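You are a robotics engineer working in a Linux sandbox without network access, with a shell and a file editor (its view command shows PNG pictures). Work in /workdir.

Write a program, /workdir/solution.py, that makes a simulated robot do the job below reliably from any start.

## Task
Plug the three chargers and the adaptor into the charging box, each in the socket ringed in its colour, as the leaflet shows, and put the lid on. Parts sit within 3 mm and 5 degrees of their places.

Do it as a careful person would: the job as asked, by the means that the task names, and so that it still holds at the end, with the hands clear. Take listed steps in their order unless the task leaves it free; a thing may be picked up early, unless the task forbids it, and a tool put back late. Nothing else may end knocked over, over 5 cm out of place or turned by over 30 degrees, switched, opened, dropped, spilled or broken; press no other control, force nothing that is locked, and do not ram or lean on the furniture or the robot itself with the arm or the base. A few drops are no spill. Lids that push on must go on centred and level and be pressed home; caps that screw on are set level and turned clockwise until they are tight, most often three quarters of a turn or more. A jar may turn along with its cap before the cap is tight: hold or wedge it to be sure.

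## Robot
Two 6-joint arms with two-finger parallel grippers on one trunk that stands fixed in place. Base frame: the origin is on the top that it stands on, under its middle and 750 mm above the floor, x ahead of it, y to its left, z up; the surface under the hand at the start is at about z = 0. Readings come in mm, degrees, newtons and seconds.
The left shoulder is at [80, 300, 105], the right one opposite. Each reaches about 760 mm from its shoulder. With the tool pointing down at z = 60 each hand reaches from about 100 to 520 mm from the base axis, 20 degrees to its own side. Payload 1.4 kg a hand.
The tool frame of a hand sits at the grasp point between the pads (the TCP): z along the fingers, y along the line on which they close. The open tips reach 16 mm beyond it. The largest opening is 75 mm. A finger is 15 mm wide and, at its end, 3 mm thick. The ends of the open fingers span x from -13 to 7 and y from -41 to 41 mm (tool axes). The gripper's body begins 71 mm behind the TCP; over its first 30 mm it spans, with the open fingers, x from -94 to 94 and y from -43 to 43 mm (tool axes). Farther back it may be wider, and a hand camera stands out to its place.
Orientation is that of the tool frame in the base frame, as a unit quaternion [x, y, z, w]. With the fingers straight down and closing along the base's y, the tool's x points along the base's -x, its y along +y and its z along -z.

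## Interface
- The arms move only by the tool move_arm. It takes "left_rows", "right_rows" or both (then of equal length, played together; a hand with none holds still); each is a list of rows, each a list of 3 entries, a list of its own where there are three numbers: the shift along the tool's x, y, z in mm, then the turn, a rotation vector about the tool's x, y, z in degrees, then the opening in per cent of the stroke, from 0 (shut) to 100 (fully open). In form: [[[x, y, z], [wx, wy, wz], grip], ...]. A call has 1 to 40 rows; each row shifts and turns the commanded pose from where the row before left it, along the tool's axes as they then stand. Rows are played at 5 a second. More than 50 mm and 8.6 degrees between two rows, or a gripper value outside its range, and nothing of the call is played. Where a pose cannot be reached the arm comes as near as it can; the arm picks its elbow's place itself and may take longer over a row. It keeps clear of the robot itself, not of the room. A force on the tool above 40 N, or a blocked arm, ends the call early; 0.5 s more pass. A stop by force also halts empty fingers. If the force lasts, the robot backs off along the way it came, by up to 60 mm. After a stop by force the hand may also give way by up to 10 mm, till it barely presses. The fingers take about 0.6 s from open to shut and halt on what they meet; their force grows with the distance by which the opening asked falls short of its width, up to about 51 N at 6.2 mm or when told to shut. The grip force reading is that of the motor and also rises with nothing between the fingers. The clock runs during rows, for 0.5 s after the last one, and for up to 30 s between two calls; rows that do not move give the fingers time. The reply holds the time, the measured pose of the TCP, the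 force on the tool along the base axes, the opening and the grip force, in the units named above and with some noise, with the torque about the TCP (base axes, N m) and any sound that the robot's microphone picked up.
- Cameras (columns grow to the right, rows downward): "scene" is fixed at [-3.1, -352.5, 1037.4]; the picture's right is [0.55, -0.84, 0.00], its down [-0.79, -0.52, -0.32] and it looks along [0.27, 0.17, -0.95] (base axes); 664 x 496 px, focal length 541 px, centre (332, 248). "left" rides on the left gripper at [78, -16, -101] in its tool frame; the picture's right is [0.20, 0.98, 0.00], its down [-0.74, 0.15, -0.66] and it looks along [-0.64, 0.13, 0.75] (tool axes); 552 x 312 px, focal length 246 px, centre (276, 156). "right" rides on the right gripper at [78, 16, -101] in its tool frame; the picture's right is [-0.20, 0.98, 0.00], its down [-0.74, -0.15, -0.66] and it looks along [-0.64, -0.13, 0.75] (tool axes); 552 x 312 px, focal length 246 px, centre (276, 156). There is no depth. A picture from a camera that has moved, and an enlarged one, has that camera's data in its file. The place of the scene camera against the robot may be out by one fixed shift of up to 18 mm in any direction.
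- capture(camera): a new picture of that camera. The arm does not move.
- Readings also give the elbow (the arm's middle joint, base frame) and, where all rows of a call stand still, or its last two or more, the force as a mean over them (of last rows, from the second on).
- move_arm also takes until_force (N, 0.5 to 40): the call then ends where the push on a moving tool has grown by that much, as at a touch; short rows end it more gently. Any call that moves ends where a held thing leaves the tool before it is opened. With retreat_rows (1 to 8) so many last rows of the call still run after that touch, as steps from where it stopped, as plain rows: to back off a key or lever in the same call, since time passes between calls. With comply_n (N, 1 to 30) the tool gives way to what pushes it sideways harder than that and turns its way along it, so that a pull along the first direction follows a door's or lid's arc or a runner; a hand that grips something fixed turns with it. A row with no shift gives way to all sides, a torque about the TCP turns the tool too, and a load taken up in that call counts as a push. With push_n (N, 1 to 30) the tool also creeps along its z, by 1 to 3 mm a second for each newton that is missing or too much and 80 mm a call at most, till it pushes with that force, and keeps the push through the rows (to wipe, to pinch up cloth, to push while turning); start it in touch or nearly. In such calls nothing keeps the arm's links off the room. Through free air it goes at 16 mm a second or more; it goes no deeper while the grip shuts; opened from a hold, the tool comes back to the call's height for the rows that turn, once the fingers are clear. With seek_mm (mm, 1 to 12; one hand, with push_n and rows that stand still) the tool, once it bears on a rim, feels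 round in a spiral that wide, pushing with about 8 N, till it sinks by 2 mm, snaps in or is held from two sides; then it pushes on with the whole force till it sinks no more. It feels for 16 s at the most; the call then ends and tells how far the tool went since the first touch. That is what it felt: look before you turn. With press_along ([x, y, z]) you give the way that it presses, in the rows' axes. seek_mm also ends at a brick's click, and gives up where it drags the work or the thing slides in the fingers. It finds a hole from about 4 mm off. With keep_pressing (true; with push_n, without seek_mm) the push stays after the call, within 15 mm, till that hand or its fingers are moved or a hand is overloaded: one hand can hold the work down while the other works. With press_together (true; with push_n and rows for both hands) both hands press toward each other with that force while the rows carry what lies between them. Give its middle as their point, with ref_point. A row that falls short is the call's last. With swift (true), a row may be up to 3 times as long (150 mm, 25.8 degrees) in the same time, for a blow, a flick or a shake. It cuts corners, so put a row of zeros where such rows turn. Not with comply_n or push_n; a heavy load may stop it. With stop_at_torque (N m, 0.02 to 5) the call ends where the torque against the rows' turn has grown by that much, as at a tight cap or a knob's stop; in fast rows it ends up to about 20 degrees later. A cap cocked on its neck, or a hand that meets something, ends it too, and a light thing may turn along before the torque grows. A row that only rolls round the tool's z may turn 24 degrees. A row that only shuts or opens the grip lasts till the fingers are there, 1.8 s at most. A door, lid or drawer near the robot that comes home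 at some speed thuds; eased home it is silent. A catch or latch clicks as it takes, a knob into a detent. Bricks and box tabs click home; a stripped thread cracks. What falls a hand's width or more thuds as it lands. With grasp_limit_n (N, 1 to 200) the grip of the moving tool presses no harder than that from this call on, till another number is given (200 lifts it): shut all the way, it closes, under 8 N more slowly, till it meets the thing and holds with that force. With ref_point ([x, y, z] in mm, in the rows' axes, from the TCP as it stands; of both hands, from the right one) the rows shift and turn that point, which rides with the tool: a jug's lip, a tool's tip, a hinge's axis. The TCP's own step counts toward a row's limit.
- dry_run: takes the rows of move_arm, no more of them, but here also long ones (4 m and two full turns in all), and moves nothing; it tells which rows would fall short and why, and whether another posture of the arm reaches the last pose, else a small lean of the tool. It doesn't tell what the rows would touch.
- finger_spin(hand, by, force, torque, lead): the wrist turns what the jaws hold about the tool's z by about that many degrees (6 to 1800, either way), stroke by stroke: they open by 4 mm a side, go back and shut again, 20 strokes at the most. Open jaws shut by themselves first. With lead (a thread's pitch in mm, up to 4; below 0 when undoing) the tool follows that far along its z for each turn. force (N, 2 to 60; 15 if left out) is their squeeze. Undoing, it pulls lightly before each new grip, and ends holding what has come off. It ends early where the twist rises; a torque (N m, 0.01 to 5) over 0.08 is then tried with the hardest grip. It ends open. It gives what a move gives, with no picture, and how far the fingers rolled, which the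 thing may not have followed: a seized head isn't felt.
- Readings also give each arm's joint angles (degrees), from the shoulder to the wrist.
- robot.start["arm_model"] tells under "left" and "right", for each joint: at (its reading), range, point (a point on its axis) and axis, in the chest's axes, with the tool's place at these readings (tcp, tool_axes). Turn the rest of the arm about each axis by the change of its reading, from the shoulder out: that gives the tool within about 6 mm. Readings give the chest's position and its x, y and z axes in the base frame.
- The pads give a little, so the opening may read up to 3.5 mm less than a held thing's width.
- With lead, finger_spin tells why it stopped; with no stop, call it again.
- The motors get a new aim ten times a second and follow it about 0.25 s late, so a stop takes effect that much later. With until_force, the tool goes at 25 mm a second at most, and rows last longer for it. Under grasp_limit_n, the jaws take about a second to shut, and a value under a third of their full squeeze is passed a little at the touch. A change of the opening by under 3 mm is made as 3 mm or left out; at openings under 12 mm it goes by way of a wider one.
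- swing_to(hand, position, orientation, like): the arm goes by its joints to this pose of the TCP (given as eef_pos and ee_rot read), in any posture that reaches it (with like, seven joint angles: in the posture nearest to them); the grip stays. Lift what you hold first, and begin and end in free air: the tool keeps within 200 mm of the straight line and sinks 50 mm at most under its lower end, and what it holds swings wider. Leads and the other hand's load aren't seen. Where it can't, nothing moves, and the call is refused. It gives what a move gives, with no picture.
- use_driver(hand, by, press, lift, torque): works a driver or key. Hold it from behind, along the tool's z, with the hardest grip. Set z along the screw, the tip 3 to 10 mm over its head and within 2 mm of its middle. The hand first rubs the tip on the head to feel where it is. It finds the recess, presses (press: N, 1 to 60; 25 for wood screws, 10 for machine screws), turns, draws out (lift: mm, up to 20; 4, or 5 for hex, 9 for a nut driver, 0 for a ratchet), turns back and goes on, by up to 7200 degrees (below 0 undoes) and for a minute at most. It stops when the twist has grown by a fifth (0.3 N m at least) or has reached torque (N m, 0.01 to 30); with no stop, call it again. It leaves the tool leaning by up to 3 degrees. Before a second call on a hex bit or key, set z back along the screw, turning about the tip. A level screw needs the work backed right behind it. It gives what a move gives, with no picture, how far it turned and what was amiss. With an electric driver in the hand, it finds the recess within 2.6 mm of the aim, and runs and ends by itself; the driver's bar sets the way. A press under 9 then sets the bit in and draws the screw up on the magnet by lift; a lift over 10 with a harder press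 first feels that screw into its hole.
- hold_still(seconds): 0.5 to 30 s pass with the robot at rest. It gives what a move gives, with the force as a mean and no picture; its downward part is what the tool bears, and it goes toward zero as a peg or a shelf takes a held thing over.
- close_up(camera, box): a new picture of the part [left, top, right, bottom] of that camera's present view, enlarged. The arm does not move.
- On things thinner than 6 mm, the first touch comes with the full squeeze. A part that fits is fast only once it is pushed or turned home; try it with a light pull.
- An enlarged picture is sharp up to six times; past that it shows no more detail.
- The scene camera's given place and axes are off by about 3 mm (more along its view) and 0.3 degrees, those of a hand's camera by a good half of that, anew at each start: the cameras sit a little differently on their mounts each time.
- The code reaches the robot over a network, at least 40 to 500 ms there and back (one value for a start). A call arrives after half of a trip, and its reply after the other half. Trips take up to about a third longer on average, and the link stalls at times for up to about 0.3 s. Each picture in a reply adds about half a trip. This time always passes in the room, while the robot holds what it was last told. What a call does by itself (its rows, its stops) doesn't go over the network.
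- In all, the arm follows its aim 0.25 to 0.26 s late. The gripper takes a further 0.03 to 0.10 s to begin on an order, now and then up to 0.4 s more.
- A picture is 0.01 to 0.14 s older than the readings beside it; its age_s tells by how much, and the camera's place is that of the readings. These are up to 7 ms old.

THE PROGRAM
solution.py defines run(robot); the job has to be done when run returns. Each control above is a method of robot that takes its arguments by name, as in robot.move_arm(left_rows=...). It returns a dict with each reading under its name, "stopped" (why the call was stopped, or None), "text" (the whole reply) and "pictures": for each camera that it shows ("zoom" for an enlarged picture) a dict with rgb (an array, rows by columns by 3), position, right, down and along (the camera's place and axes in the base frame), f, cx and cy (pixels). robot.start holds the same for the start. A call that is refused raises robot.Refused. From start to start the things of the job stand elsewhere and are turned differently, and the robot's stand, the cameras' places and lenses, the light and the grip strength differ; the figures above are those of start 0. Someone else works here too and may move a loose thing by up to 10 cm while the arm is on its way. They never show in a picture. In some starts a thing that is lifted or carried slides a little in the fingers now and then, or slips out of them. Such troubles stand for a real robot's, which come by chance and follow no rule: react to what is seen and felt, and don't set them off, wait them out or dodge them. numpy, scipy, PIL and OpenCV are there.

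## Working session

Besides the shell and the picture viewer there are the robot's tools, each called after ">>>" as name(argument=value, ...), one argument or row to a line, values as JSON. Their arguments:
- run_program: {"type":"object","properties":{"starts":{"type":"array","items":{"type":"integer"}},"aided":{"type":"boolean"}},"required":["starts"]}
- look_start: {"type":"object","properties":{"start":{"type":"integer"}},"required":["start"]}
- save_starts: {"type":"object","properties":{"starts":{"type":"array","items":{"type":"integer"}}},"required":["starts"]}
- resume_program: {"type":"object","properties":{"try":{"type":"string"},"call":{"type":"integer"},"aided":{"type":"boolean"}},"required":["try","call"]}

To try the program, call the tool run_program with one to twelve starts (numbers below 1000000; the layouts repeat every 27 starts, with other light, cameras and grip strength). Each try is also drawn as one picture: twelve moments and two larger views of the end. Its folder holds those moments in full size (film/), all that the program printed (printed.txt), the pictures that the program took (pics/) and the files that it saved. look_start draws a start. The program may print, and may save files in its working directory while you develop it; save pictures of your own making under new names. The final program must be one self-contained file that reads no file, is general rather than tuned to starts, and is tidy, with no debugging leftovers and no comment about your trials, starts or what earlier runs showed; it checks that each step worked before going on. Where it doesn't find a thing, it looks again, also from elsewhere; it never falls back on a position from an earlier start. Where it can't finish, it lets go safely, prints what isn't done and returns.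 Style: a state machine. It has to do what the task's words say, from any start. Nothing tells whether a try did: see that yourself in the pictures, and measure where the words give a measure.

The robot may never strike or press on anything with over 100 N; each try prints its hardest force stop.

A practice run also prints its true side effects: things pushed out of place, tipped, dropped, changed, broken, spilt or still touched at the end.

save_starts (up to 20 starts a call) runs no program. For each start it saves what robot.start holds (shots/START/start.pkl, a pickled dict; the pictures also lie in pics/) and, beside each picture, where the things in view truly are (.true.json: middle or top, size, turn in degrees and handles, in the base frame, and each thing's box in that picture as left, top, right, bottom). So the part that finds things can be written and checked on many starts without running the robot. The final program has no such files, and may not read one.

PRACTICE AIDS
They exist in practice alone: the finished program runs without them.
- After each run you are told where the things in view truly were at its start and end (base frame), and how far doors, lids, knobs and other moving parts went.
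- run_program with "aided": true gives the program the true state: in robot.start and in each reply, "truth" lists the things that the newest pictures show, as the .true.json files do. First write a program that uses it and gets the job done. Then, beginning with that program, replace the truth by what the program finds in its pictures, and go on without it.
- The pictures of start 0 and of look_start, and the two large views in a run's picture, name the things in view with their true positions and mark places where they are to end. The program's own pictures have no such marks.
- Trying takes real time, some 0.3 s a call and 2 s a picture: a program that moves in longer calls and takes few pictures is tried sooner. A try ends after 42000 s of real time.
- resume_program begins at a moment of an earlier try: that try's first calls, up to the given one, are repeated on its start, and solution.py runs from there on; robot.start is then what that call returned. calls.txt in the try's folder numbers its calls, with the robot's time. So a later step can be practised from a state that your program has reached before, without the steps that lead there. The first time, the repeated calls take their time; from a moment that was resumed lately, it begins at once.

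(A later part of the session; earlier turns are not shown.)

```bash
cd /workdir && cat src/55_eyes.py
```

```text
# ---------------------------------------------------------------- finding things

CELL = 4.0
GRID = np.stack(np.meshgrid(np.arange(-140, 760, CELL), np.arange(-1000, 900, CELL), [0.0], indexing="ij"), -1)[:, :, 0]


def in_sight(view, height):
    """Which cells of the table a view shows well, at a height over it."""
    points = GRID + (0, 0, height)
    return view.shows(points) & (unit(view.eye - points)[..., 2] > 0.36)


def from_above(view, paint, height):
    """A paint's likeness over the table's cells, as though all lay at one height."""
    return view.sample(view.likeness(paint), view.project(GRID + (0, 0, height)))


class TableMap:
    """Where bare wood has been seen, and where it ends at the leaflet and the wall."""

    LEAFLET_SLOPE = 0.42  # mm that it leans back for each mm of height

    def __init__(self):
        self.bare, self.plain = np.zeros((2,) + GRID.shape[:2], bool)
        self.far, self.side = np.full(GRID.shape[1], GRID[-1, 0, 0]), GRID[0, 0, 1]

    def note(self, view, solids):
        """Add what a view shows; returns the cells that it shows bare."""
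        seen = in_sight(view, 0)
        for block in solids:
            seen[seen] &= ~block.hides(view.eye, GRID[seen], -8.0)
        bare = ndimage.binary_opening(seen & (from_above(view, "wood", 0) > 0.5), iterations=2)
        islands, _ = ndimage.label(bare)
        bare &= np.bincount(islands.ravel())[islands] * CELL ** 2 > 6000
        self.bare |= bare
        self.plain |= seen & (from_above(view, "plain", 0) > 0.5)
        ahead = GRID[:, 0, 0] > 330
        far = self.first_wall(self.plain[ahead], self.bare[ahead], GRID[ahead, 0, 0])
        self.far = ndimage.minimum_filter1d(ndimage.median_filter(far, 25), 13)
        beside = GRID[0, :, 1] < BASES["right"][1] - 120
        along = (GRID[:, 0, 0] > 0) & (GRID[:, 0, 0] < 400)
        plain, bare_ = (cells[along][:, beside].T[::-1] for cells in (self.plain, self.bare))
        self.side = np.percentile(self.first_wall(plain, bare_, GRID[0, beside, 1][::-1]), 70)
        return bare

    @staticmethod
    def first_wall(plain, bare, places):
        """For each column, the first place from which on it is white or grey instead of wood."""
        coming = [ndimage.uniform_filter1d(cells.astype(float), 25, 0, origin=-12) for cells in (plain, bare)]
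        wall = plain & ~bare & (coming[0] > 0.25) & (coming[1] < 0.08)
        return np.where(wall.any(0), places[wall.argmax(0)], places[-1])

    def room(self, points):
        far = np.interp(points[..., 1], GRID[0, :, 1], self.far)
        return np.minimum(0.92 * (far + self.LEAFLET_SLOPE * points[..., 2] - points[..., 0]),
                          points[..., 1] - self.side)

    def is_bare(self, points):
        rows, columns = ((points[:, :2] - GRID[0, 0, :2]) / CELL).round().astype(int).T
        return self.bare[rows.clip(0, len(GRID) - 1), columns.clip(0, GRID.shape[1] - 1)].mean() > 0.9

    def bare_spots(self, radius):
        bare = ndimage.distance_transform_edt(ndimage.binary_closing(self.bare, iterations=2)) * CELL > radius
        return GRID[::5, ::5][bare[::5, ::5], :2]


def likely_spots(view, thing, free, count):
    """Poses from above (x, y, yaw) at which the view's colours best match the thing's."""
    small = isinstance(thing, Plug)
    rest = thing.resting("back", 0, 0, 0) if small else np.eye(4)
    parts = [(block.paint, block.corners().min(0), block.corners().max(0), 1.0)
             for block in thing.solids(rest) if block.paint]
    parts += [(paint, np.subtract(middle, outer), np.add(middle, (outer, outer, 0)), 1.5)
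              for middle, _, outer, paint in thing.marks if paint in ("blue", "pink")]
    reach = int(max(np.abs([low[:2], high[:2]]).max() for _, low, high, _ in parts) / CELL) + 9
    cells = np.moveaxis(np.mgrid[-reach:reach + 1, -reach:reach + 1], 0, -1) * CELL
    yaws = range(0, 180, 45) if small else range(0, 360 if thing.marks else 180, 5)
    matches = np.zeros((len(yaws),) + GRID.shape[:2], np.float32)
    for paint, low, high, weight in parts:
        height = high[2] * (0.7 if small else 1)
        layer = np.where(in_sight(view, height), from_above(view, paint, height), np.float32(0.05))
        for match, yaw in zip(matches, yaws):
            local = cells @ turn("z", yaw)[:2, :2]
            beyond = np.maximum(low[:2] - local, local - high[:2]).max(-1)
            inner, rim = beyond <= 0, np.abs(beyond - (25 if small else 10)) < 6
            match += weight * cv2.filter2D(layer, -1, inner / inner.sum() - rim / rim.sum())
    best = np.where(free, matches.max(0), 0)
    if small:
        wooden = in_sight(view, 0) * np.maximum(from_above(view, "wood", 0), from_above(view, "brown", 0))
        best *= np.minimum(0.3 + 1.5 * cv2.filter2D(wooden, -1, rim / rim.sum()), 1)
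    peaks = np.argwhere((best == ndimage.maximum_filter(best, 11)) & (best > 0.12))
    peaks = sorted(map(tuple, peaks), key=lambda cell: -best[cell])[:count]
    return [(*GRID[cell][:2], yaws[matches[(slice(None),) + cell].argmax()]) for cell in peaks]


class Eyes:
    """The cameras: takes views, and finds the world's things in them."""

    SURE, LIKELY, PLAUSIBLE = 0.55, 0.46, 0.38  # merits of a fit

    def __init__(self, link, world):
        self.link, self.world = link, world
        pictures = link.robot.start["pictures"]
        self.lenses = {name: (p["f"], (p["cx"], p["cy"]), np.array(p["rgb"].shape[1::-1])) for name, p in pictures.items()}
        self.woods = {name: wood_tone(picture["rgb"]) for name, picture in pictures.items()}
        scene = pictures["scene"]
        axes = Rotation.from_matrix(np.c_[scene["right"], scene["down"], scene["along"]])
        self.scene_pose = pose(axes.as_matrix(), scene["position"])

    def register(self):
        """Correct the scene camera's place by where it sees the arms' feet."""
        fit = Fit(self.view("scene"), make_feet(), np.eye(4), Doubt(shift(60), 10, 0.3)).scatter(3000).polish()
        if fit.merit > 0.05:
            self.scene_pose = inverse(fit.pose) @ self.scene_pose

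    def camera_pose(self, camera):
        arm = self.world.arms.get(camera)
        return arm.tool() @ arm.mount() if arm else self.scene_pose

    def view(self, camera, around=None, sharpest=3.0):
        """A new view, enlarged round some points to `sharpest` pixels a mm at the most."""
        where, (f, centre, size), box = self.camera_pose(camera), self.lenses[camera], None
        if around is not None:
            local = carry(inverse(where), around)
            pixels = (f * local[:, :2] / np.maximum(local[:, 2:], 20) + centre).clip(0, size)
            part = max((np.ptp(pixels, axis=0) / size).max(), f / abs(local[:, 2].mean()) / sharpest, 0.18)
            if part < 0.85:
                corner = ((pixels.min(0) + pixels.max(0) - part * size) / 2).clip(0, size - part * size)
                box = np.r_[corner, corner + part * size].round().astype(int).tolist()
        fingers, balls = [], []
        for arm in self.world.arms.values():
            centres, radii = arm.balls(arm.joints(), arm.width())
            balls += [(*BASES[arm.side][:2], z, 45) for z in (30, 90)]
            if arm.side == camera:
                fingers = [carry(arm.tool(), piece) for piece in finger_outlines(arm.width())]
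            else:
                balls += np.c_[centres[0], radii + 6][radii > 4].tolist()
        return View(self.link.picture(camera, box), where, self.woods[camera], fingers, balls)

    def doubt(self, camera, frame, shifts, turns):
        """Doubt about a thing in a frame of its own, with that about the camera's pose."""
        doubt = Doubt(frame, shifts, turns)
        if camera not in self.world.arms:
            return doubt.also(frame, (3, 3, 7), 0.4)
        arm = self.world.arms[camera]
        looseness = (10.0, 6.0, 3.5, 2.5, 1.8, 1.4, 1.0)[min(len(arm.sightings), 6)]
        return doubt.also(arm.tool(), 1.3 * looseness, 0.35 * looseness)

    def others(self, thing):
        """The blocks that may hide a thing."""
        blocks = [block for other in self.world.things([thing]) for block in other.solids()]
        for arm in self.world.arms.values():
            if arm.held not in (None, thing):
                blocks += arm.held.solids(arm.tool() @ arm.in_hand)
        return blocks

    def grounded(self, fit):
        """A fit's pose, slid along the line of sight till the thing rests on what lies under it."""
        thing, where, eye = fit.thing, fit.pose, fit.view.eye
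        if isinstance(thing, Plug):
            seen, lowest = carry(where, thing.middle), thing.solids(where)[0].corners()[:, 2].min()
            floors = [0.0, STRIP_TOP if self.world.over_box(seen) else RAIL_TOP if where[2, 2] > 0.9 else 0.0]
            rise = min((floor - lowest for floor in floors), key=abs)
        else:
            seen, rise = where[:3, 3] + (0, 0, 20), -where[2, 3]
            where = standing(*where[:2, 3], heading(where), where[2, 3])
        return pose(None, (seen - eye) * rise / (seen[2] - eye[2])) @ where

    def fit(self, camera, view, thing, start, shifts, turns):
        """An unrefined fit, doubtful about level axes through the thing's middle."""
        middle = carry(start, thing.middle)
        frame = standing(*middle[:2], heading(start), middle[2])
        return Fit(view, thing, start, self.doubt(camera, frame, shifts, turns), self.others(thing))

    def plug_guesses(self, view, plug, point, faces):
        """Resting poses of a plug whose middle lies on the ray through a point."""
        ray, holder = point - view.eye, self.world.holder

        def on_ray(height):
            return view.eye + ray * (height - view.eye[2]) / ray[2]

        floors = [0.0] + [STRIP_TOP] * self.world.over_box(on_ray(50))
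        guesses = []
        for face, floor in itertools.product(faces, floors):
            spot = on_ray(carry(plug.resting(face, 0, 0, 0, floor), plug.middle)[2])
            guesses += [plug.resting(face, *spot[:2], yaw, floor) for yaw in range(0, 360, 15)]
        if len(floors) > 1:
            guesses += [shift(z=proud) @ self.world.seats(plug)[0] for proud in (0, 5, 10, 15)]
        if holder.pose is not None:
            x, y, _ = carry(inverse(holder.pose), on_ray(RAIL_TOP + plug.middle[2]))
            if abs(y) < 25 and abs(x) < 150:
                guesses += [holder.pose @ plug.resting("bottom", x, 0, yaw, RAIL_TOP)
                            for yaw in ((0,) if plug.symmetric else (0, 180))]
        return guesses

    @staticmethod
    def want_of_proof(fit):
        """The merit that a plug's fit loses where too little is seen to tell it from a plain block."""
        count, strength = fit.pins()
        hidden = max(0.0, 0.45 - fit.edges()[0] / fit.sketch.whole)
        if count > 8:
            return hidden + 0.4 * max(0.0, 0.6 - strength)
        return hidden + (0.0 if fit.pose[2, 2] > 0.9 else 0.08)

    def identify(self, camera, plug, point, odd_poses=False):
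        """The best fit of a plug near a point, whichever way it lies."""
        view = self.view(camera, Block(point - 48, point + 48).corners(), 2.4)
        rounds = [("back",) if plug.symmetric else ("back", "front")] + [("left", "right", "top")] * odd_poses
        best = None
        for faces in rounds:
            fits = [self.fit(camera, view, plug, guess, (5, 5, 0.3), (0.5, 0.5, 6)).scatter(150)
                    for guess in self.plug_guesses(view, plug, point, faces)]
            fits = sorted(fits, key=lambda fit: -fit.merit)[:8]
            fits = [self.fit(camera, view, plug, fit.pose, (2, 2, 0.3), (0.5, 0.5, 3)).polish() for fit in fits]
            for fit in sorted(fits, key=lambda fit: -fit.merit)[:3]:
                leaning = self.fit(camera, view, plug, fit.pose, 3, (7, 7, 4)).scatter(900).polish()
                leaning.merit -= 0.05 if self.world.room_for(plug, leaning.pose) < 8 else 0.15
                fits.append(leaning)
            for fit in fits:
                fit.merit -= self.want_of_proof(fit)
            best = max(fits + [best] * bool(best), key=lambda fit: fit.merit)
            if best.merit > self.SURE:
                break
        return best

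    def locate(self, camera, thing, guess, shifts, turns):
        """The fit of a big thing near a guess."""
        around = thing.corners(guess)
        view = self.view(camera, np.vstack([around + shifts * 3, around - shifts * 3]))
        return self.fit(camera, view, thing, guess, (shifts, shifts, 0.1), (0.1, 0.1, turns)).scatter(3000).polish()

    def search(self, camera, view, thing, odd_poses=False):
        """The best fit of a thing anywhere in a view, or None."""
        best = None
        free = self.world.table.room(GRID) > 5
        taken = [other.solids()[0] for other in self.world.things([thing]) if isinstance(other, Plug)]
        for block in taken + FIXTURES[:-1]:
            free &= block.distance(GRID + (0, 0, 20)) > 5
        for place in thing.not_at:
            free &= np.linalg.norm(GRID[..., :2] - place[:2], axis=-1) > 35
        for x, y, yaw in likely_spots(view, thing, free, 6 if isinstance(thing, Plug) else 3):
            if isinstance(thing, Plug):
                fit = self.identify(camera, thing, np.array([x, y, 0.7 * thing.size[1]]), odd_poses)
            else:
                fit = self.locate(camera, thing, standing(x, y, yaw), 9, 2.5)
            if fit.merit > (best.merit if best else self.PLAUSIBLE):
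                best = fit
            if fit.merit > self.SURE:
                break
        return best

    def track(self, camera, thing, shifts, turns, near=None):
        """The fit of a thing that should be where it was, in a view of it or of the part near a point."""
        around = thing.corners() if near is None else Block(near - 70, near + 70).corners()
        view = self.view(camera, np.vstack([around + 12, around - 12]))
        return self.fit(camera, view, thing, thing.pose, shifts, turns).scatter(900).polish()

    def held(self, arm, view, shifts, turns):
        """The fit of what an arm holds; the fingers leave it free only in their own plane."""
        doubt = Doubt(arm.tool() @ shift(z=8), (shifts, 0.7, shifts), (0.8, turns, 0.8))
        return Fit(view, arm.held, arm.tool() @ arm.gripped, doubt, self.others(arm.held), True).scatter(900).polish()

    @staticmethod
    def sign_of_pins(fit):
        """Above 0 where a held plug's pins are at the end that its fit has them, below 0 where they are not."""
        other = Fit(fit.view, fit.thing, fit.pose @ fit.thing.end_for_end, fit.doubt, fit.others, True)
        return sum(sign * (strength - 0.4) for sign, (count, strength) in ((1, fit.pins()), (-1, other.pins()))
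                   if count > 12)
```

```bash
cd /workdir && cat src/60_planning.py
```

```text
# ---------------------------------------------------------------- free space

# The arms' feet and shoulders, and the scene camera's pole.
FIXTURES = make_feet().blocks + [Post(pose(None, base), 48, 140) for base in BASES.values()] + [
    Post(np.eye(4), 51, 55), Post(np.eye(4), 35, 105), Block((-300, -24, 0), (20, 24, 900))]
CLUTTER = 35.0  # the height of things that are no part of the job


class World:
    """What is known of the table, and how much room an arm has over it."""

    def __init__(self, arms):
        self.arms = arms
        self.box, self.holder, self.lid = make_box(), make_holder(), make_lid()
        self.plugs = make_plugs()
        self.table = TableMap()
        self.shunned = []  # arms, poses of their tools that have not worked, and what these cost from now on

    def things(self, without=()):
        return [thing for thing in [self.box, self.holder, self.lid] + self.plugs
                if thing.pose is not None and thing not in without
                and all(thing is not arm.held for arm in self.arms.values())]

    def solids(self, without=()):
        blocks = [block for thing in self.things(without) for block in thing.solids()]
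        if self.box.pose is not None:
            cord = self.box.pose @ standing(55, -108, -30)
            blocks += [Block((0, -12, 0), (length, 12, height), frame=cord) for length, height in ((45, 20), (300, 6))]
        return blocks + FIXTURES

    def over_box(self, point):
        return self.box.pose is not None and bool((np.abs(carry(inverse(self.box.pose), point)[:2]) < (50, 125)).all())

    def seats(self, thing):
        """The poses in which a plug or the lid may end."""
        if thing is self.lid:
            return [self.box.pose @ standing(0, 0, yaw, BOX_HEIGHT - LID_LIP) for yaw in (90, -90)]
        yaws = (90, -90) if thing.symmetric else (90,)
        return [self.box.pose @ standing(0, SOCKETS[thing.name], yaw, STRIP_TOP) for yaw in yaws]

    def socket_under(self, thing):
        """The seat of a plug whose pins already stand in their holes, or None."""
        for seat in self.seats(thing) if isinstance(thing, Plug) else ():
            step = offset(seat, thing.pose)
            if np.linalg.norm(step[:2]) < 5 and step[2] < PIN_LENGTH - 3 and gap(seat, thing.pose)[1] < 10:
                return seat
        return None

    def plugged_in(self, plug, seat):
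        """From now on the plug is part of the box."""
        self.box.blocks.append(plug.blocks[0].at(seat))
        self.plugs.remove(plug)

    def distance(self, points, radii, solids):
        """Room (n) that rows of balls (n, m, 3) have from the solids, the leaflet and the walls."""
        room = (self.table.room(points) - radii).min(1)
        low, high = (points - radii[:, None]).min(1), (points + radii[:, None]).max(1)
        for block in solids:
            corners = block.corners()
            near = ((low < corners.max(0) + 40) & (high > corners.min(0) - 40)).all(1)
            if near.any():
                room[near] = np.minimum(room[near], (block.distance(points[near]) - radii).min(1))
        return np.minimum(room, 40.0)

    def room_for(self, thing, where, without=()):
        """Room that a thing would have in a pose."""
        points = carry(where, thing.surface())[None]
        return self.distance(points, np.zeros(points.shape[1]), self.solids([thing, *without]))[0]

    def room(self, arm, q, opening, without=(), load=None):
        """Room from the things and height over the table at each of the joint readings q."""
        points, radii = arm.balls(q, opening)
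        points, radii = points[:, :-len(LINK_BALLS[0])], radii[:-len(LINK_BALLS[0])]
        room = leave_to_go(arm.side, np.atleast_2d(q))
        if load is not None:
            points = np.concatenate([points, carry(arm.tool(np.atleast_2d(q)), load)], 1)
            radii = np.r_[radii, np.zeros(len(load))]
        for other in self.arms.values():
            if other is not arm:
                centres, sizes = other.balls(other.home, STROKE)
                for centre, size in zip(centres[0, sizes > 20], sizes[sizes > 20]):
                    apart = np.linalg.norm(points[:, radii > 15] - centre, axis=-1)
                    room = np.minimum(room, (apart - radii[radii > 15] - size - 25).min(1))
        room = np.minimum(room, self.distance(points, radii, self.solids(without)))
        return room, (points[..., 2] - radii).min(1)


def raised(arm, q, height):
    """Joint readings that lift the tool straight up, letting it lean where it must."""
    path = [q]
    while (tool := arm.tool(path[-1]))[2, 3] < height - 1:
        outward = np.array([math.sin(path[-1][0]), -math.cos(path[-1][0]), 0])
        rise = [0, 0, min(15, height - tool[2, 3])]
        leans = np.radians(sorted(np.arange(-6, 12, 1.5), key=abs))
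        options = arm.solve(np.array([nudged(tool, np.r_[rise, lean * outward]) for lean in leans]))
        fine = arm.margin(options) >= min(2.5, arm.margin(path[-1]))
        if not fine.any():
            break
        path.append(options[fine.argmax()])
    return path


def route(world, arm, goal, wanted=20.0):
    """Rows to the joint readings `goal` along the lowest path with room to spare."""
    start = arm.joints()
    load = None if arm.held is None else carry(arm.in_hand, arm.held.surface())
    opening = arm.width()

    def drawn_in(q, posture):
        return np.r_[q[0], np.radians(posture), q[4:]]

    def candidates():
        yield [start, goal]
        for posture in (None, (0, 8, 62), (-15, 10, 55), (-35, 25, 50)):
            for height in (85, 115, 145, 185, 240):
                up, down = raised(arm, start, height), raised(arm, goal, height)[::-1]
                middle = [drawn_in(q, posture) for q in (up[-1], down[0])] if posture else []
                yield up + middle + down

    best, best_spare = None, -np.inf
    for corners in candidates():
        rows = in_rows(corners)
        fine = np.vstack([start, rows])
        fine = np.vstack([np.linspace(a, b, 4)[:-1] for a, b in zip(fine[:-1], fine[1:])])
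        room, height = world.room(arm, fine, opening, load=load)
        room = np.minimum(room, height - CLUTTER)
        hand = carry(arm.tool(fine), [(0, 0, 0)])[:, 0]
        need = np.minimum.reduce([np.full(len(room), wanted)] + [
            room[end] - 2 + 0.15 * np.linalg.norm(hand - hand[end], axis=1) for end in (0, -1)])
        spare = (room - need).min()
        if spare >= 0:
            return rows
        if spare > best_spare and (room >= min(3, room[0] - 1, room[-1] - 1)).all():
            best, best_spare = rows, spare
    if best is None:
        raise Setback(f"no free way for the {arm.side} arm")
    return best


def viewpoints(world, arm, targets, distances, clutter=CLUTTER):
    """Joint readings from which the arm's camera sees the targets over its fingers, and their costs."""
    point, mount = targets.mean(0), arm.mount()
    ray = mount[:3, :3] @ unit((0, -0.3, 1))
    tools = np.array([pose(None, point) @ turn("z", yaw) @ turn("y", 180 + tilt) @ pose(None, -mount[:3, 3] - far * ray)
                      for yaw in range(0, 360, 15) for tilt in range(-30, 41, 10) for far in distances])
    q = arm.solve(tools)
    tools, q = tools[joint_margin(q) > 3], q[joint_margin(q) > 3]
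    if not len(q):
        return q, np.zeros(0)
    load = None if arm.held is None else carry(arm.in_hand, arm.held.surface())
    room, height = world.room(arm, q, arm.width(), load=load)
    room = np.minimum(room, height - clutter)
    eyes = (tools @ mount)[:, :3, 3]
    slant = np.degrees(np.arccos(unit(eyes - point)[:, 2]))
    blocks = world.solids()
    hidden = [np.any([block.hides(eye, targets, 0.5) for block in blocks], 0).mean() for eye in eyes]
    costs = (slant / 40) ** 2 + 4 * np.array(hidden) + 15 / np.maximum(room, 1)
    safe = room > (15 if arm.sightings else 35)
    return q[safe], costs[safe]


# ---------------------------------------------------------------- grasps and regrasps

class Grasp:
    """The tool's pose in a thing's frame, with the width that the fingers close on.

    A grasp with slack lies askew to the faces and needs that much more width.
    """

    def __init__(self, frame, width, cost=0.0, slack=0.0):
        self.frame, self.width, self.cost, self.slack = frame, width, cost, slack

    def opening(self, spare):
        return min(STROKE, self.width + self.slack + 2 * spare)

    def squared(self, frame):
        """What becomes of a nearby tool pose when the fingers close and centre the thing."""
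        closing = self.frame[:3, 1]
        along = unit(frame[:3, 2] - closing * (frame[:3, 2] @ closing))
        place = frame[:3, 3] + closing * ((self.frame[:3, 3] - frame[:3, 3]) @ closing)
        return pose(np.c_[np.cross(closing, along), closing, along], place)


def plug_grasps(plug, cramped):
    """Grasps across a plug's width or depth, from all round; where it is cramped, also by its edge."""
    grasps = []
    for axis, sign, angle in itertools.product((0, 1), (1, -1), range(-178, 180, 4)):
        closing, sideways = sign * np.eye(3)[axis], np.eye(3)[1 - axis]
        along = math.sin(math.radians(angle)) * sideways - math.cos(math.radians(angle)) * np.eye(3)[2]
        across = np.cross(closing, along)
        middle = plug.middle * (1, 1, 1) if axis == 0 else plug.middle * (0.5, 1, 1)
        inside = plug.size / 2 - 5.0 - 6.5 * np.abs(across)
        places = [(10, 0, 0.0)] + [(3, 0, 0.2), (-1, 0, 0.6)] * (abs(angle) < 32)
        places += [(0, 0, 1.0), (2, -8, 1.5), (2, 8, 1.5)] * cramped
        for depth, aside, cost in places:
            tip = middle + np.clip(depth * along + aside * across, -inside, inside)
            frame = pose(np.c_[across, closing, along], tip - FINGER_TIP * along)
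            grasps.append(Grasp(frame, plug.size[axis], cost))
    return grasps


def skewed(grasps):
    """Grasps that lean or turn off the faces: good only for moving a plug out of a tight place."""
    return [Grasp(grasp.frame @ shift(z=8) @ turn("x", lean) @ turn("z", yaw) @ shift(z=-8), grasp.width,
                  grasp.cost + 2, slack=(abs(lean) + abs(yaw)) / 3)
            for grasp in grasps for lean in (-20, -10, 0, 10, 20) for yaw in (-16, 0, 16) if lean or yaw]


def top_presses(plug):
    """Poses of the shut fingers on a plug's top, over its pins."""
    return [Grasp(shift(z=plug.size[2]) @ turn("z", yaw) @ turn("y", 180 + tilt) @ shift(z=-FINGER_TIP), 0.0)
            for yaw in range(0, 360, 15) for tilt in range(-24, 25, 4)]


def lid_grasps():
    """Grasps across the middle of the lid's handle."""
    tip = shift(z=LID_TOP + 6)
    return [Grasp(tip @ turn("z", yaw) @ turn("y", 180 + tilt) @ shift(z=-FINGER_TIP), HANDLE_WIDTH)
            for yaw in (0, 180) for tilt in range(-36, 37, 4)]


class Station:
    """A pose in which a thing can rest: on the table, in the holder, in its socket or on the box's rim."""

    # The tool's tilt there, above 0 with the camera up; "top" is a plug in its socket, pressed from above.
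    TILTS = {"table": (-63, 52), "holder": (-63, 52), "socket": (-31, 3), "top": (-25, 25), "rim": (-37, 37)}
    PUSHES = {"socket": 42.0, "top": 42.0, "rim": 28.0}  # N, as commanded

    def __init__(self, kind, where, cost=0.0):
        self.kind, self.pose, self.cost = kind, where, cost
        self.final = kind in self.PUSHES


def grasp_costs(world, arm, thing, stations, grasps, leeway=0.0):
    """How awkward each grasp is at each station; infinite where it cannot be made.

    Leeway (mm and degrees) is taken off the margins that are kept to the things and the joints' limits.
    """
    frames = np.array([grasp.frame for grasp in grasps])
    costs = np.full((len(stations), len(grasps)), np.inf)
    widths = np.array([grasp.opening(0) for grasp in grasps])
    square = np.array([not grasp.slack for grasp in grasps])
    for kind in {station.kind for station in stations}:
        rows = np.array([i for i, station in enumerate(stations) if station.kind == kind])
        tools = np.array([stations[i].pose for i in rows])[:, None] @ frames
        tilt = np.degrees(np.arctan2(tools[..., 2, 0], -tools[..., 2, 2]))
        low, high = Station.TILTS[kind]
        i, j = np.nonzero((np.abs(tools[..., 2, 1]) < 0.45) & (tilt > low) & (tilt < high) & (square | (kind == "table")))
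        if not len(i):
            continue
        tools, tilt = tools[i, j], tilt[i, j]
        q = arm.solve(tools)
        margin = np.minimum(joint_margin(q), arm.margin(arm.solve(shift(z=35) @ tools))) + leeway / 2
        for width in np.unique(widths):
            k = np.flatnonzero((margin > 3) & (widths[j] == width))
            if not len(k):
                continue
            opening = min(STROKE, width + (5 if kind == "socket" else 9))
            room, height = world.room(arm, q[k], opening, without=[thing])
            room = room + leeway
            cost = 1 + 3 / np.maximum(room, 0.1) + 2 / (margin[k] - 2) + 1 / np.maximum(height, 0.1)
            if kind in Station.PUSHES:
                pressed = q[k] + Station.PUSHES[kind] * push_lead(q[k], (0, 0, 20))
                cost += np.clip((4 - arm.margin(pressed)) / 4, 0, 6)
            if kind == "socket":
                pins_abreast = np.abs(frames[j[k], 0, 1]) > 0.7
                pins_hidden = frames[j[k], 0, 0] * thing.middle[0] > 8
                cost += np.where(pins_abreast, ((tilt[k] + 14) / 14) ** 2, 1 + ((tilt[k] + 22) / 14) ** 2) + pins_hidden
            else:
                cost += (tilt[k] / (25 if kind in Station.PUSHES else 70)) ** 2
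            for shunned_arm, tool, penalty in world.shunned:
                near = np.linalg.norm((tools[k] - tool)[:, :3] * (90, 90, 90, 1), axis=(1, 2)) < 22
                cost += np.where(near & (shunned_arm is arm), penalty, 0)
            costs[rows[i[k]], j[k]] = np.where((room > 1.0) & (height > 1.5), cost, np.inf)
    return costs + [grasp.cost for grasp in grasps] + [[station.cost] for station in stations]


class Regrasps:
    """The cheapest chain of grasps and stations that brings a plug or the lid to its seat."""

    # By way of the table, leeway, with skewed grasps, and the cost that is good enough.
    EFFORTS = ((False, 0.0, False, 11), (True, 0.0, False, 19), (True, 3.0, False, 30), (True, 1.5, True, np.inf))

    def __init__(self, world, thing, with_table, leeway, askew):
        self.world, self.thing, self.arms, self.leeway = world, thing, list(world.arms.values()), leeway
        if thing is world.lid:
            self.grasps = lid_grasps()
            self.stations = [Station("rim", seat) for seat in world.seats(thing)]
        else:
            self.grasps = plug_grasps(thing, leeway > 0)
            self.stations = [Station("socket", seat) for seat in world.seats(thing)] + self.holder_stations()
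            if askew:
                options = skewed(self.grasps[::3])
                costs = np.min([self.costs_for(arm, [Station("table", thing.pose)], options)[0] for arm in self.arms], 0)
                self.grasps += [options[k] for k in np.argsort(costs)[:80]]
        self.stations += self.table_stations() if with_table else []
        self.costs = np.hstack([self.costs_for(arm, self.stations, self.grasps) for arm in self.arms])
        self.remaining = np.array([0 if station.final else np.inf for station in self.stations])
        for _ in range(4):
            self.onward = (self.costs + self.remaining[:, None]).min(0)
            self.remaining = np.minimum(self.remaining, (self.costs + self.onward).min(1))

    def costs_for(self, arm, stations, grasps):
        return grasp_costs(self.world, arm, self.thing, stations, grasps, self.leeway)

    def holder_stations(self):
        holder, stations = self.world.holder, []
        if holder.pose is None:
            return []
        for x, yaw in itertools.product(range(-105, 106, 15), (0, 180)):
            where = holder.pose @ standing(x, 0, yaw, RAIL_TOP) @ shift(-self.thing.middle[0])
            if self.world.room_for(self.thing, where, [holder]) > 12:
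                stations.append(Station("holder", where, abs(x) / 600))
        return stations

    def table_stations(self):
        """Free places on bare wood, near the way that the thing has to go."""
        world, thing = self.world, self.thing
        spots = world.table.bare_spots(60 if thing is world.lid else 40)
        flat = np.c_[spots, np.full(len(spots), 15.0)][:, None]
        spots = spots[world.distance(flat, np.array([45.0]), world.solids([thing])) > 12]
        toward = world.box if thing is world.lid or world.holder.pose is None else world.holder
        detour = sum(np.linalg.norm(spots - end.pose[:2, 3], axis=1) for end in (thing, toward))
        chosen = []
        for k in np.argsort(detour):
            if len(chosen) < 16 and all(np.linalg.norm(spots[k] - spots[c]) > 65 for c in chosen):
                chosen.append(k)
        if thing is world.lid:
            rests = [standing(0, 0, yaw) for yaw in range(0, 360, 30)]
        else:
            faces = ("back", "front") if thing.face() in ("top", "bottom") else (thing.face(),)
            rests = [thing.resting(face, 0, 0, yaw) for face in faces for yaw in range(0, 360, 30)]
        stations = [Station("table", shift(*spots[k]) @ rest, 0.5 + detour[k] / 1000) for k in chosen for rest in rests]
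        return [station for station in stations if thing is not world.lid
                or (world.room_for(thing, station.pose) > 15 and world.table.is_bare(carry(station.pose, thing.surface())))]

    def first_grasp(self):
        """Cost, arm and grasp with which to take the thing from where it is."""
        here = [Station("table", self.thing.pose)]
        total = self.onward + np.hstack([self.costs_for(arm, here, self.grasps)[0] for arm in self.arms])
        best = int(total.argmin())
        return total[best], self.arms[best // len(self.grasps)], self.grasps[best % len(self.grasps)]

    def next_station(self, arm, grasp):
        """Cost and station to which the arm best takes the thing that it holds with this grasp."""
        total = self.costs_for(arm, self.stations, [grasp])[:, 0] + self.remaining
        best = int(total.argmin())
        return total[best], self.stations[best]
```

```bash
cd /workdir && sed -n 1,330p src/70_job.py
```

```text
# ---------------------------------------------------------------- the job

class Job:
    """The state machine: each state is a method that returns the next state."""

    PATIENCE = 14  # setbacks with one part before the job is given up

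    def __init__(self, robot):
        self.link = Link(robot)
        self.arms = {side: Arm(self.link, side) for side in BASES}
        self.world = World(self.arms)
        self.eyes = Eyes(self.link, self.world)
        self.waiting = self.world.plugs + [self.world.lid]
        self.arm = self.grasp = self.station = self.seat = self.plan = self.inspected_by = None
        self.unseen = self.lost_at = self.attempt = None
        self.setbacks = 0
        self.last_resorts = [self.put_back, self.lay_down, self.report]

    @property
    def part(self):
        return self.waiting[0]

    # ------------------------------------------------------------ moves

    def move(self, arm, q):
        if joint_margin(q) < 0:
            raise Setback(f"the {arm.side} arm cannot reach its aim")
        arm.go(route(self.world, arm, q))

    def park(self, arm):
        if np.abs(arm.joints() - arm.home).max() > 0.1:
            self.move(arm, arm.home)

    def travel(self, arm, q):
        """Move an arm through free air, with the other one out of its way."""
        for other in self.arms.values():
            if other is not arm:
                self.park(other)
        self.move(arm, q)

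    def look_at(self, arm, targets, distances, near=None, clutter=CLUTTER, anew=False):
        """Bring the hand's camera over some points; anew, it keeps away from where it is."""
        q, costs = viewpoints(self.world, arm, targets, distances, clutter)
        if not len(q):
            raise Setback(f"the {arm.side} arm finds no place to look from")
        costs += 0.5 * np.linalg.norm(q - (arm.joints() if near is None else near), axis=1)
        eyes = (arm.tool(q) @ arm.mount() - arm.tool() @ arm.mount())[:, :3, 3]
        self.travel(arm, q[np.argmin(costs + 5 * anew * (np.linalg.norm(eyes, axis=1) < 90))])

    def lift(self, arm, height):
        """Raise the tool straight up."""
        arm.go(in_rows(raised(arm, arm.joints(), arm.tool()[2, 3] + height)))

    def hand_for(self, where, above=0.0):
        """The tool's pose that puts what it holds some height above a pose."""
        return shift(z=above) @ where @ inverse(self.arm.in_hand)

    def hover(self, tool, height):
        """Bring the tool over a pose, as high as asked if its joints allow; returns how high."""
        height = self.arm.headroom(tool, height)
        self.travel(self.arm, self.arm.solve(shift(z=height) @ tool))
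        return height

    def commit(self, tool):
        """Settle on the next pose of the tool, unless the robot would not go there."""
        if self.arm.allows([self.arm.solve(tool)]).all():
            self.attempt = tool
            return True
        self.world.shunned.append((self.arm, tool, np.inf))
        return False

    def let_go(self, spare, height):
        arm = self.arm
        arm.relax()
        arm.held.pose = arm.tool() @ arm.in_hand
        arm.set_opening(self.grasp.opening(spare))
        arm.held = self.attempt = None
        self.lift(arm, height)

    # ------------------------------------------------------------ looking round

    def missing(self):
        world = self.world
        needed = [world.box, world.lid] + [world.holder] * bool(world.plugs) + world.plugs[::-1]
        return [thing for thing in needed if thing.pose is None]

    def lose(self, thing, what):
        self.lost_at, thing.last_pose, thing.pose = thing.centre(), thing.pose, None
        self.attempt = None
        raise Setback(f"the {thing.name} part {what}")

    @staticmethod
    def found(thing, fit, where):
        """Take over a thing's new pose; a plug whose pins are hidden stays the way round that it was."""
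        before = thing.last_pose if thing.pose is None else thing.pose
        if isinstance(thing, Plug) and not thing.symmetric:
            if fit.pins()[0] > 20:
                thing.trust = 0.6
            elif before is not None:
                where = min((where, where @ thing.end_for_end), key=lambda option: gap(option, before)[1])
        thing.pose = where

    def look_round(self, camera):
        """Search one view for all that is missing; returns the view and the cells that it shows bare."""
        view = self.eyes.view(camera)

        def find(things):
            for thing in things:
                if fit := self.eyes.search(camera, view, thing, odd_poses=self.lost_at is not None):
                    self.found(thing, fit, self.eyes.grounded(fit))

        find([thing for thing in self.missing() if not isinstance(thing, Plug)])
        bare = self.world.table.note(view, self.eyes.others(None))
        find([thing for thing in self.missing() if isinstance(thing, Plug)])
        return view, bare

    def begin(self):
        self.eyes.register()
        return self.survey

    def survey(self):
        """Look for what is missing with the scene camera, past the arms in several places."""
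        self.unseen = np.ones(GRID.shape[:2], bool)
        for yaws in ((50, -20), (-25, 40), (90, 85)):
            for arm, yaw in zip(self.arms.values(), yaws):
                self.move(arm, arm.upright(yaw))
            self.unseen &= ~self.look_round("scene")[1]
            if not self.missing():
                return self.choose
        return self.sweep if self.world.box.pose is None else self.scout

    def sweep(self):
        """Look for the box with the hands' cameras, from high over the table."""
        for side, yaw in (("right", 5), ("right", 55), ("left", -55), ("left", -5), ("right", -30), ("left", 40)):
            arm = self.arms[side]
            self.travel(arm, arm.upright(yaw))
            if fit := self.eyes.search(side, self.eyes.view(side), self.world.box):
                self.world.box.pose = self.eyes.grounded(fit)
                return self.scout
        raise Setback("the box is not to be seen")

    def scout(self):
        """Look with the hands' cameras wherever no view has shown bare wood."""
        world = self.world
        near = world.box.centre() if self.lost_at is None else self.lost_at
        reach = np.min([np.linalg.norm(GRID - base, axis=-1) for base in BASES.values()], 0)
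        worth = (reach < 640) * (GRID[..., 0] > 0) * np.exp(-(np.linalg.norm(GRID - near, axis=-1) / 320) ** 2)
        for _ in range(12):
            if not self.missing():
                return self.choose
            wanted = ndimage.binary_opening(self.unseen & (world.table.room(GRID) > 10), iterations=2)
            cell = np.unravel_index(ndimage.gaussian_filter(wanted * worth, 40 / CELL).argmax(), worth.shape)
            around = np.linalg.norm(GRID - GRID[cell], axis=-1)
            targets = GRID[(around < 70) & wanted][::23] + (0, 0, 38)
            self.unseen &= around > 35
            for arm in sorted(self.arms.values(), key=lambda arm: np.linalg.norm(GRID[cell] - BASES[arm.side])):
                if len(targets) and len(viewpoints(world, arm, targets, (240, 300), 60)[0]):
                    self.calibrate(arm)
                    self.look_at(arm, targets, (240, 300), clutter=60)
                    view, bare = self.look_round(arm.side)
                    seen = in_sight(view, 20) & (np.linalg.norm(GRID - view.eye, axis=-1) < 380)
                    for wall in world.box.solids()[:4]:
                        seen[seen] &= ~wall.hides(view.eye, GRID[seen] + (0, 0, 20), 0.0)
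                    self.unseen &= ~bare & ~ndimage.binary_erosion(seen, iterations=5)
                    break
        if self.missing():
            for thing in self.missing():
                thing.not_at = []
            raise Setback("not found: " + ", ".join(thing.name for thing in self.missing()))
        return self.choose

    def calibrate(self, arm):
        """Learn the arm's errors from views of the box in very different postures."""
        box = self.world.box
        rings = carry(box.pose, [(0, y, STRIP_TOP) for y in SOCKETS.values()])
        tried = []
        while len(arm.sightings) < 6:
            q, costs = viewpoints(self.world, arm, rings, (190, 230, 280, 340))
            if len(tried) - len(arm.sightings) == 4 or not len(q):
                arm.forget()
                self.lose(box, f"is not made out by the {arm.side} hand's camera")
            novelty = np.min([np.linalg.norm((q - seen) * (1.5, 1.5, 1.5, 1, 1.5, 0.6), axis=1) for seen in tried], 0) if tried else 0
            tried.append(q[np.argmin(0.5 * costs - novelty + 0.1 * np.linalg.norm(q - arm.joints(), axis=1))])
            self.travel(arm, tried[-1])
            fit = self.eyes.fit(arm.side, self.eyes.view(arm.side), box, box.pose, 0.1, 0.1).scatter(4000).polish()
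            if fit.merit > Eyes.LIKELY:
                arm.calibrate(box.pose @ inverse(fit.pose) @ fit.view.pose)

    def refine(self, thing, shifts, turns, near=None):
        """Bring a thing's pose up to date in the hand's camera; returns whether it was made out."""
        fit = self.eyes.track(self.arm.side, thing, (shifts, shifts, 0.3), (0.3, 0.3, turns), near)
        if fit.made_out():
            thing.pose = fit.pose
        return fit.made_out()

    def follow(self, thing, shifts, turns, near=None):
        if not self.refine(thing, shifts, turns, near):
            self.lose(thing, "is not where it was")

    # ------------------------------------------------------------ taking a part

    def choose(self):
        """Plan the way of the next part, and pick the arm that takes it."""
        if not self.waiting:
            return self.finish
        if self.missing():
            return self.survey
        if self.arm and self.arm.held:
            return self.bring
        if self.inspected_by and (seat := self.world.socket_under(self.part)) is not None:
            self.seat = inverse(self.world.box.pose) @ seat
            return self.press_top
        for *effort, fair in Regrasps.EFFORTS:
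            self.plan = Regrasps(self.world, self.part, *effort)
            cost, self.arm, self.grasp = self.plan.first_grasp()
            if cost < fair:
                break
        if not np.isfinite(cost) and self.inspected_by:
            self.part.not_at.append(self.part.centre())
            self.lose(self.part, "cannot be taken where it lies")
        if not np.isfinite(cost):
            self.arm = min(self.arms.values(), key=lambda arm: np.linalg.norm(self.part.centre() - BASES[arm.side]))
            self.grasp = None
        if self.inspected_by is not self.arm:
            return self.inspect
        if not self.commit(self.part.pose @ self.grasp.frame):
            return self.choose
        return self.sight_box if self.part is self.world.lid else self.take

    def inspect(self):
        """Look at the part from close by, from a second place if the first tells too little."""
        arm, part = self.arm, self.part
        self.calibrate(arm)
        arm.set_opening(STROKE)
        near = self.grasp and arm.solve(part.pose @ self.grasp.frame)
        for anew in (False, True):
            if (self.inspect_lid if part is self.world.lid else self.inspect_plug)(near, anew):
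                self.inspected_by = arm
                return self.choose
        part.not_at.append(part.centre())
        self.lose(part, "is not where it was")

    def inspect_lid(self, near, anew):
        self.look_at(self.arm, self.part.solids()[1].corners()[1::2], (240, 290), near, anew=anew)
        return self.refine(self.part, 6, 2)

    def inspect_plug(self, near, anew):
        arm, plug, holder = self.arm, self.part, self.world.holder
        corners = plug.solids()[0].corners()
        tips = carry(plug.pose, [(s * PIN_SPACING / 2, 0, 3 - PIN_LENGTH) for s in (-1, 1)])
        self.look_at(arm, np.vstack([corners[np.argsort(corners[:, 2])[4:]], tips]), (160, 190, 230), near, 10, anew)
        if min(block.distance(plug.centre()) for block in holder.solids()) < 70:
            self.refine(holder, 5, 1.5, plug.centre())
        fit = self.eyes.identify(arm.side, plug, plug.centre(), odd_poses=True)
        if fit.merit < Eyes.LIKELY:
            fit = self.eyes.search(arm.side, self.eyes.view(arm.side), plug, odd_poses=True)
        if fit is None or fit.merit < Eyes.LIKELY:
            return False
        self.found(plug, fit, fit.pose)
        return True

    def sight_box(self):
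        """The lid will hide the box: measure it beforehand, from the posture that puts the lid on."""
        _, station = self.plan.next_station(self.arm, self.grasp)
        if station.final:
            tool = shift(z=25) @ station.pose @ self.grasp.frame
            self.travel(self.arm, raised(self.arm, self.arm.solve(tool), tool[2, 3] + 20)[-1])
            self.arm.settle(tool, 1.5, 2, 8)
            self.follow(self.world.box, 2, 0.5)
        return self.take

    def take(self):
        arm, part, grasp = self.arm, self.part, self.grasp
        self.inspected_by = None
        tool = part.pose @ grasp.frame
        room = self.world.room(arm, arm.solve(tool), grasp.opening(4.5), [part])[0][0]
        arm.set_opening(grasp.opening(np.clip(2 + room / 2, 3.5, 10)))
        clear = part.corners()[:, 2].max() - carry(tool, (0, 0, FINGER_TIP))[2]
        height = self.hover(tool, max(25, clear + 14))
        for _ in range(3):
            self.follow(part, 2, 2)
            arm.settle(shift(z=min(height, clear + 7)) @ part.pose @ grasp.frame, 1.0, 4, 6)
            goal = shift(z=1.5) @ part.pose @ grasp.frame
            if not arm.line(goal, 5, until_force=14) and arm.tool()[2, 3] < goal[2, 3] + 11:
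                break
            arm.line(shift(z=height) @ goal, 8)
        else:
            raise Setback(f"the fingers met something at the {part.name} part")
        self.refine(part, 1, 1)
        arm.settle(part.pose @ grasp.frame, 1.2, 2)
        arm.gripped = arm.in_hand = inverse(grasp.squared(inverse(part.pose) @ arm.tool()))
        arm.set_opening(0)
        if not -5 < arm.width() - grasp.width < 2.5 + grasp.slack:
            raise Setback(f"the fingers did not close on the {part.name} part")
        arm.held = part
        self.lift(arm, 35)
        self.check_hold()
        return self.bring

    def check_hold(self, view=None):
        """Make sure that the arm still holds its part, and measure how; returns whether it has slid."""
        arm = self.arm
        part, before = arm.held, arm.in_hand
        if arm.width() < self.grasp.width - 7:
            arm.held, part.pose = None, arm.tool() @ before
            self.lose(part, "has slipped out")
        if self.grasp.slack:
            return False
        if view is None:
            corners = part.corners(arm.tool() @ before)
            view = self.eyes.view(arm.side, np.vstack([corners + 10, corners - 10]))
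        fit = self.eyes.held(arm, view, 1.0, 0.6)
        if fit.merit < Eyes.SURE or np.abs(fit.scores).max() > 2.5:
            wider = self.eyes.held(arm, view, 5.0, 8.0)
            if wider.merit > fit.merit + 0.06 and wider.made_out():
                fit, arm.gripped = wider, inverse(arm.tool()) @ wider.pose
        if fit.made_out():
            arm.in_hand = inverse(arm.tool()) @ fit.pose
            if isinstance(part, Plug) and not part.symmetric:
                self.weigh_ends(self.eyes.sign_of_pins(fit))
        distance, angle = gap(before, arm.in_hand)
        return distance > 4 or angle > 5

    def weigh_ends(self, sign):
        """Add to or take from the trust in which way round the held plug is."""
        arm = self.arm
        arm.held.trust = min(arm.held.trust + sign, 0.8)
        if arm.held.trust < -0.1:
            arm.held.trust = -arm.held.trust
            arm.gripped, arm.in_hand = arm.gripped @ arm.held.end_for_end, arm.in_hand @ arm.held.end_for_end
```

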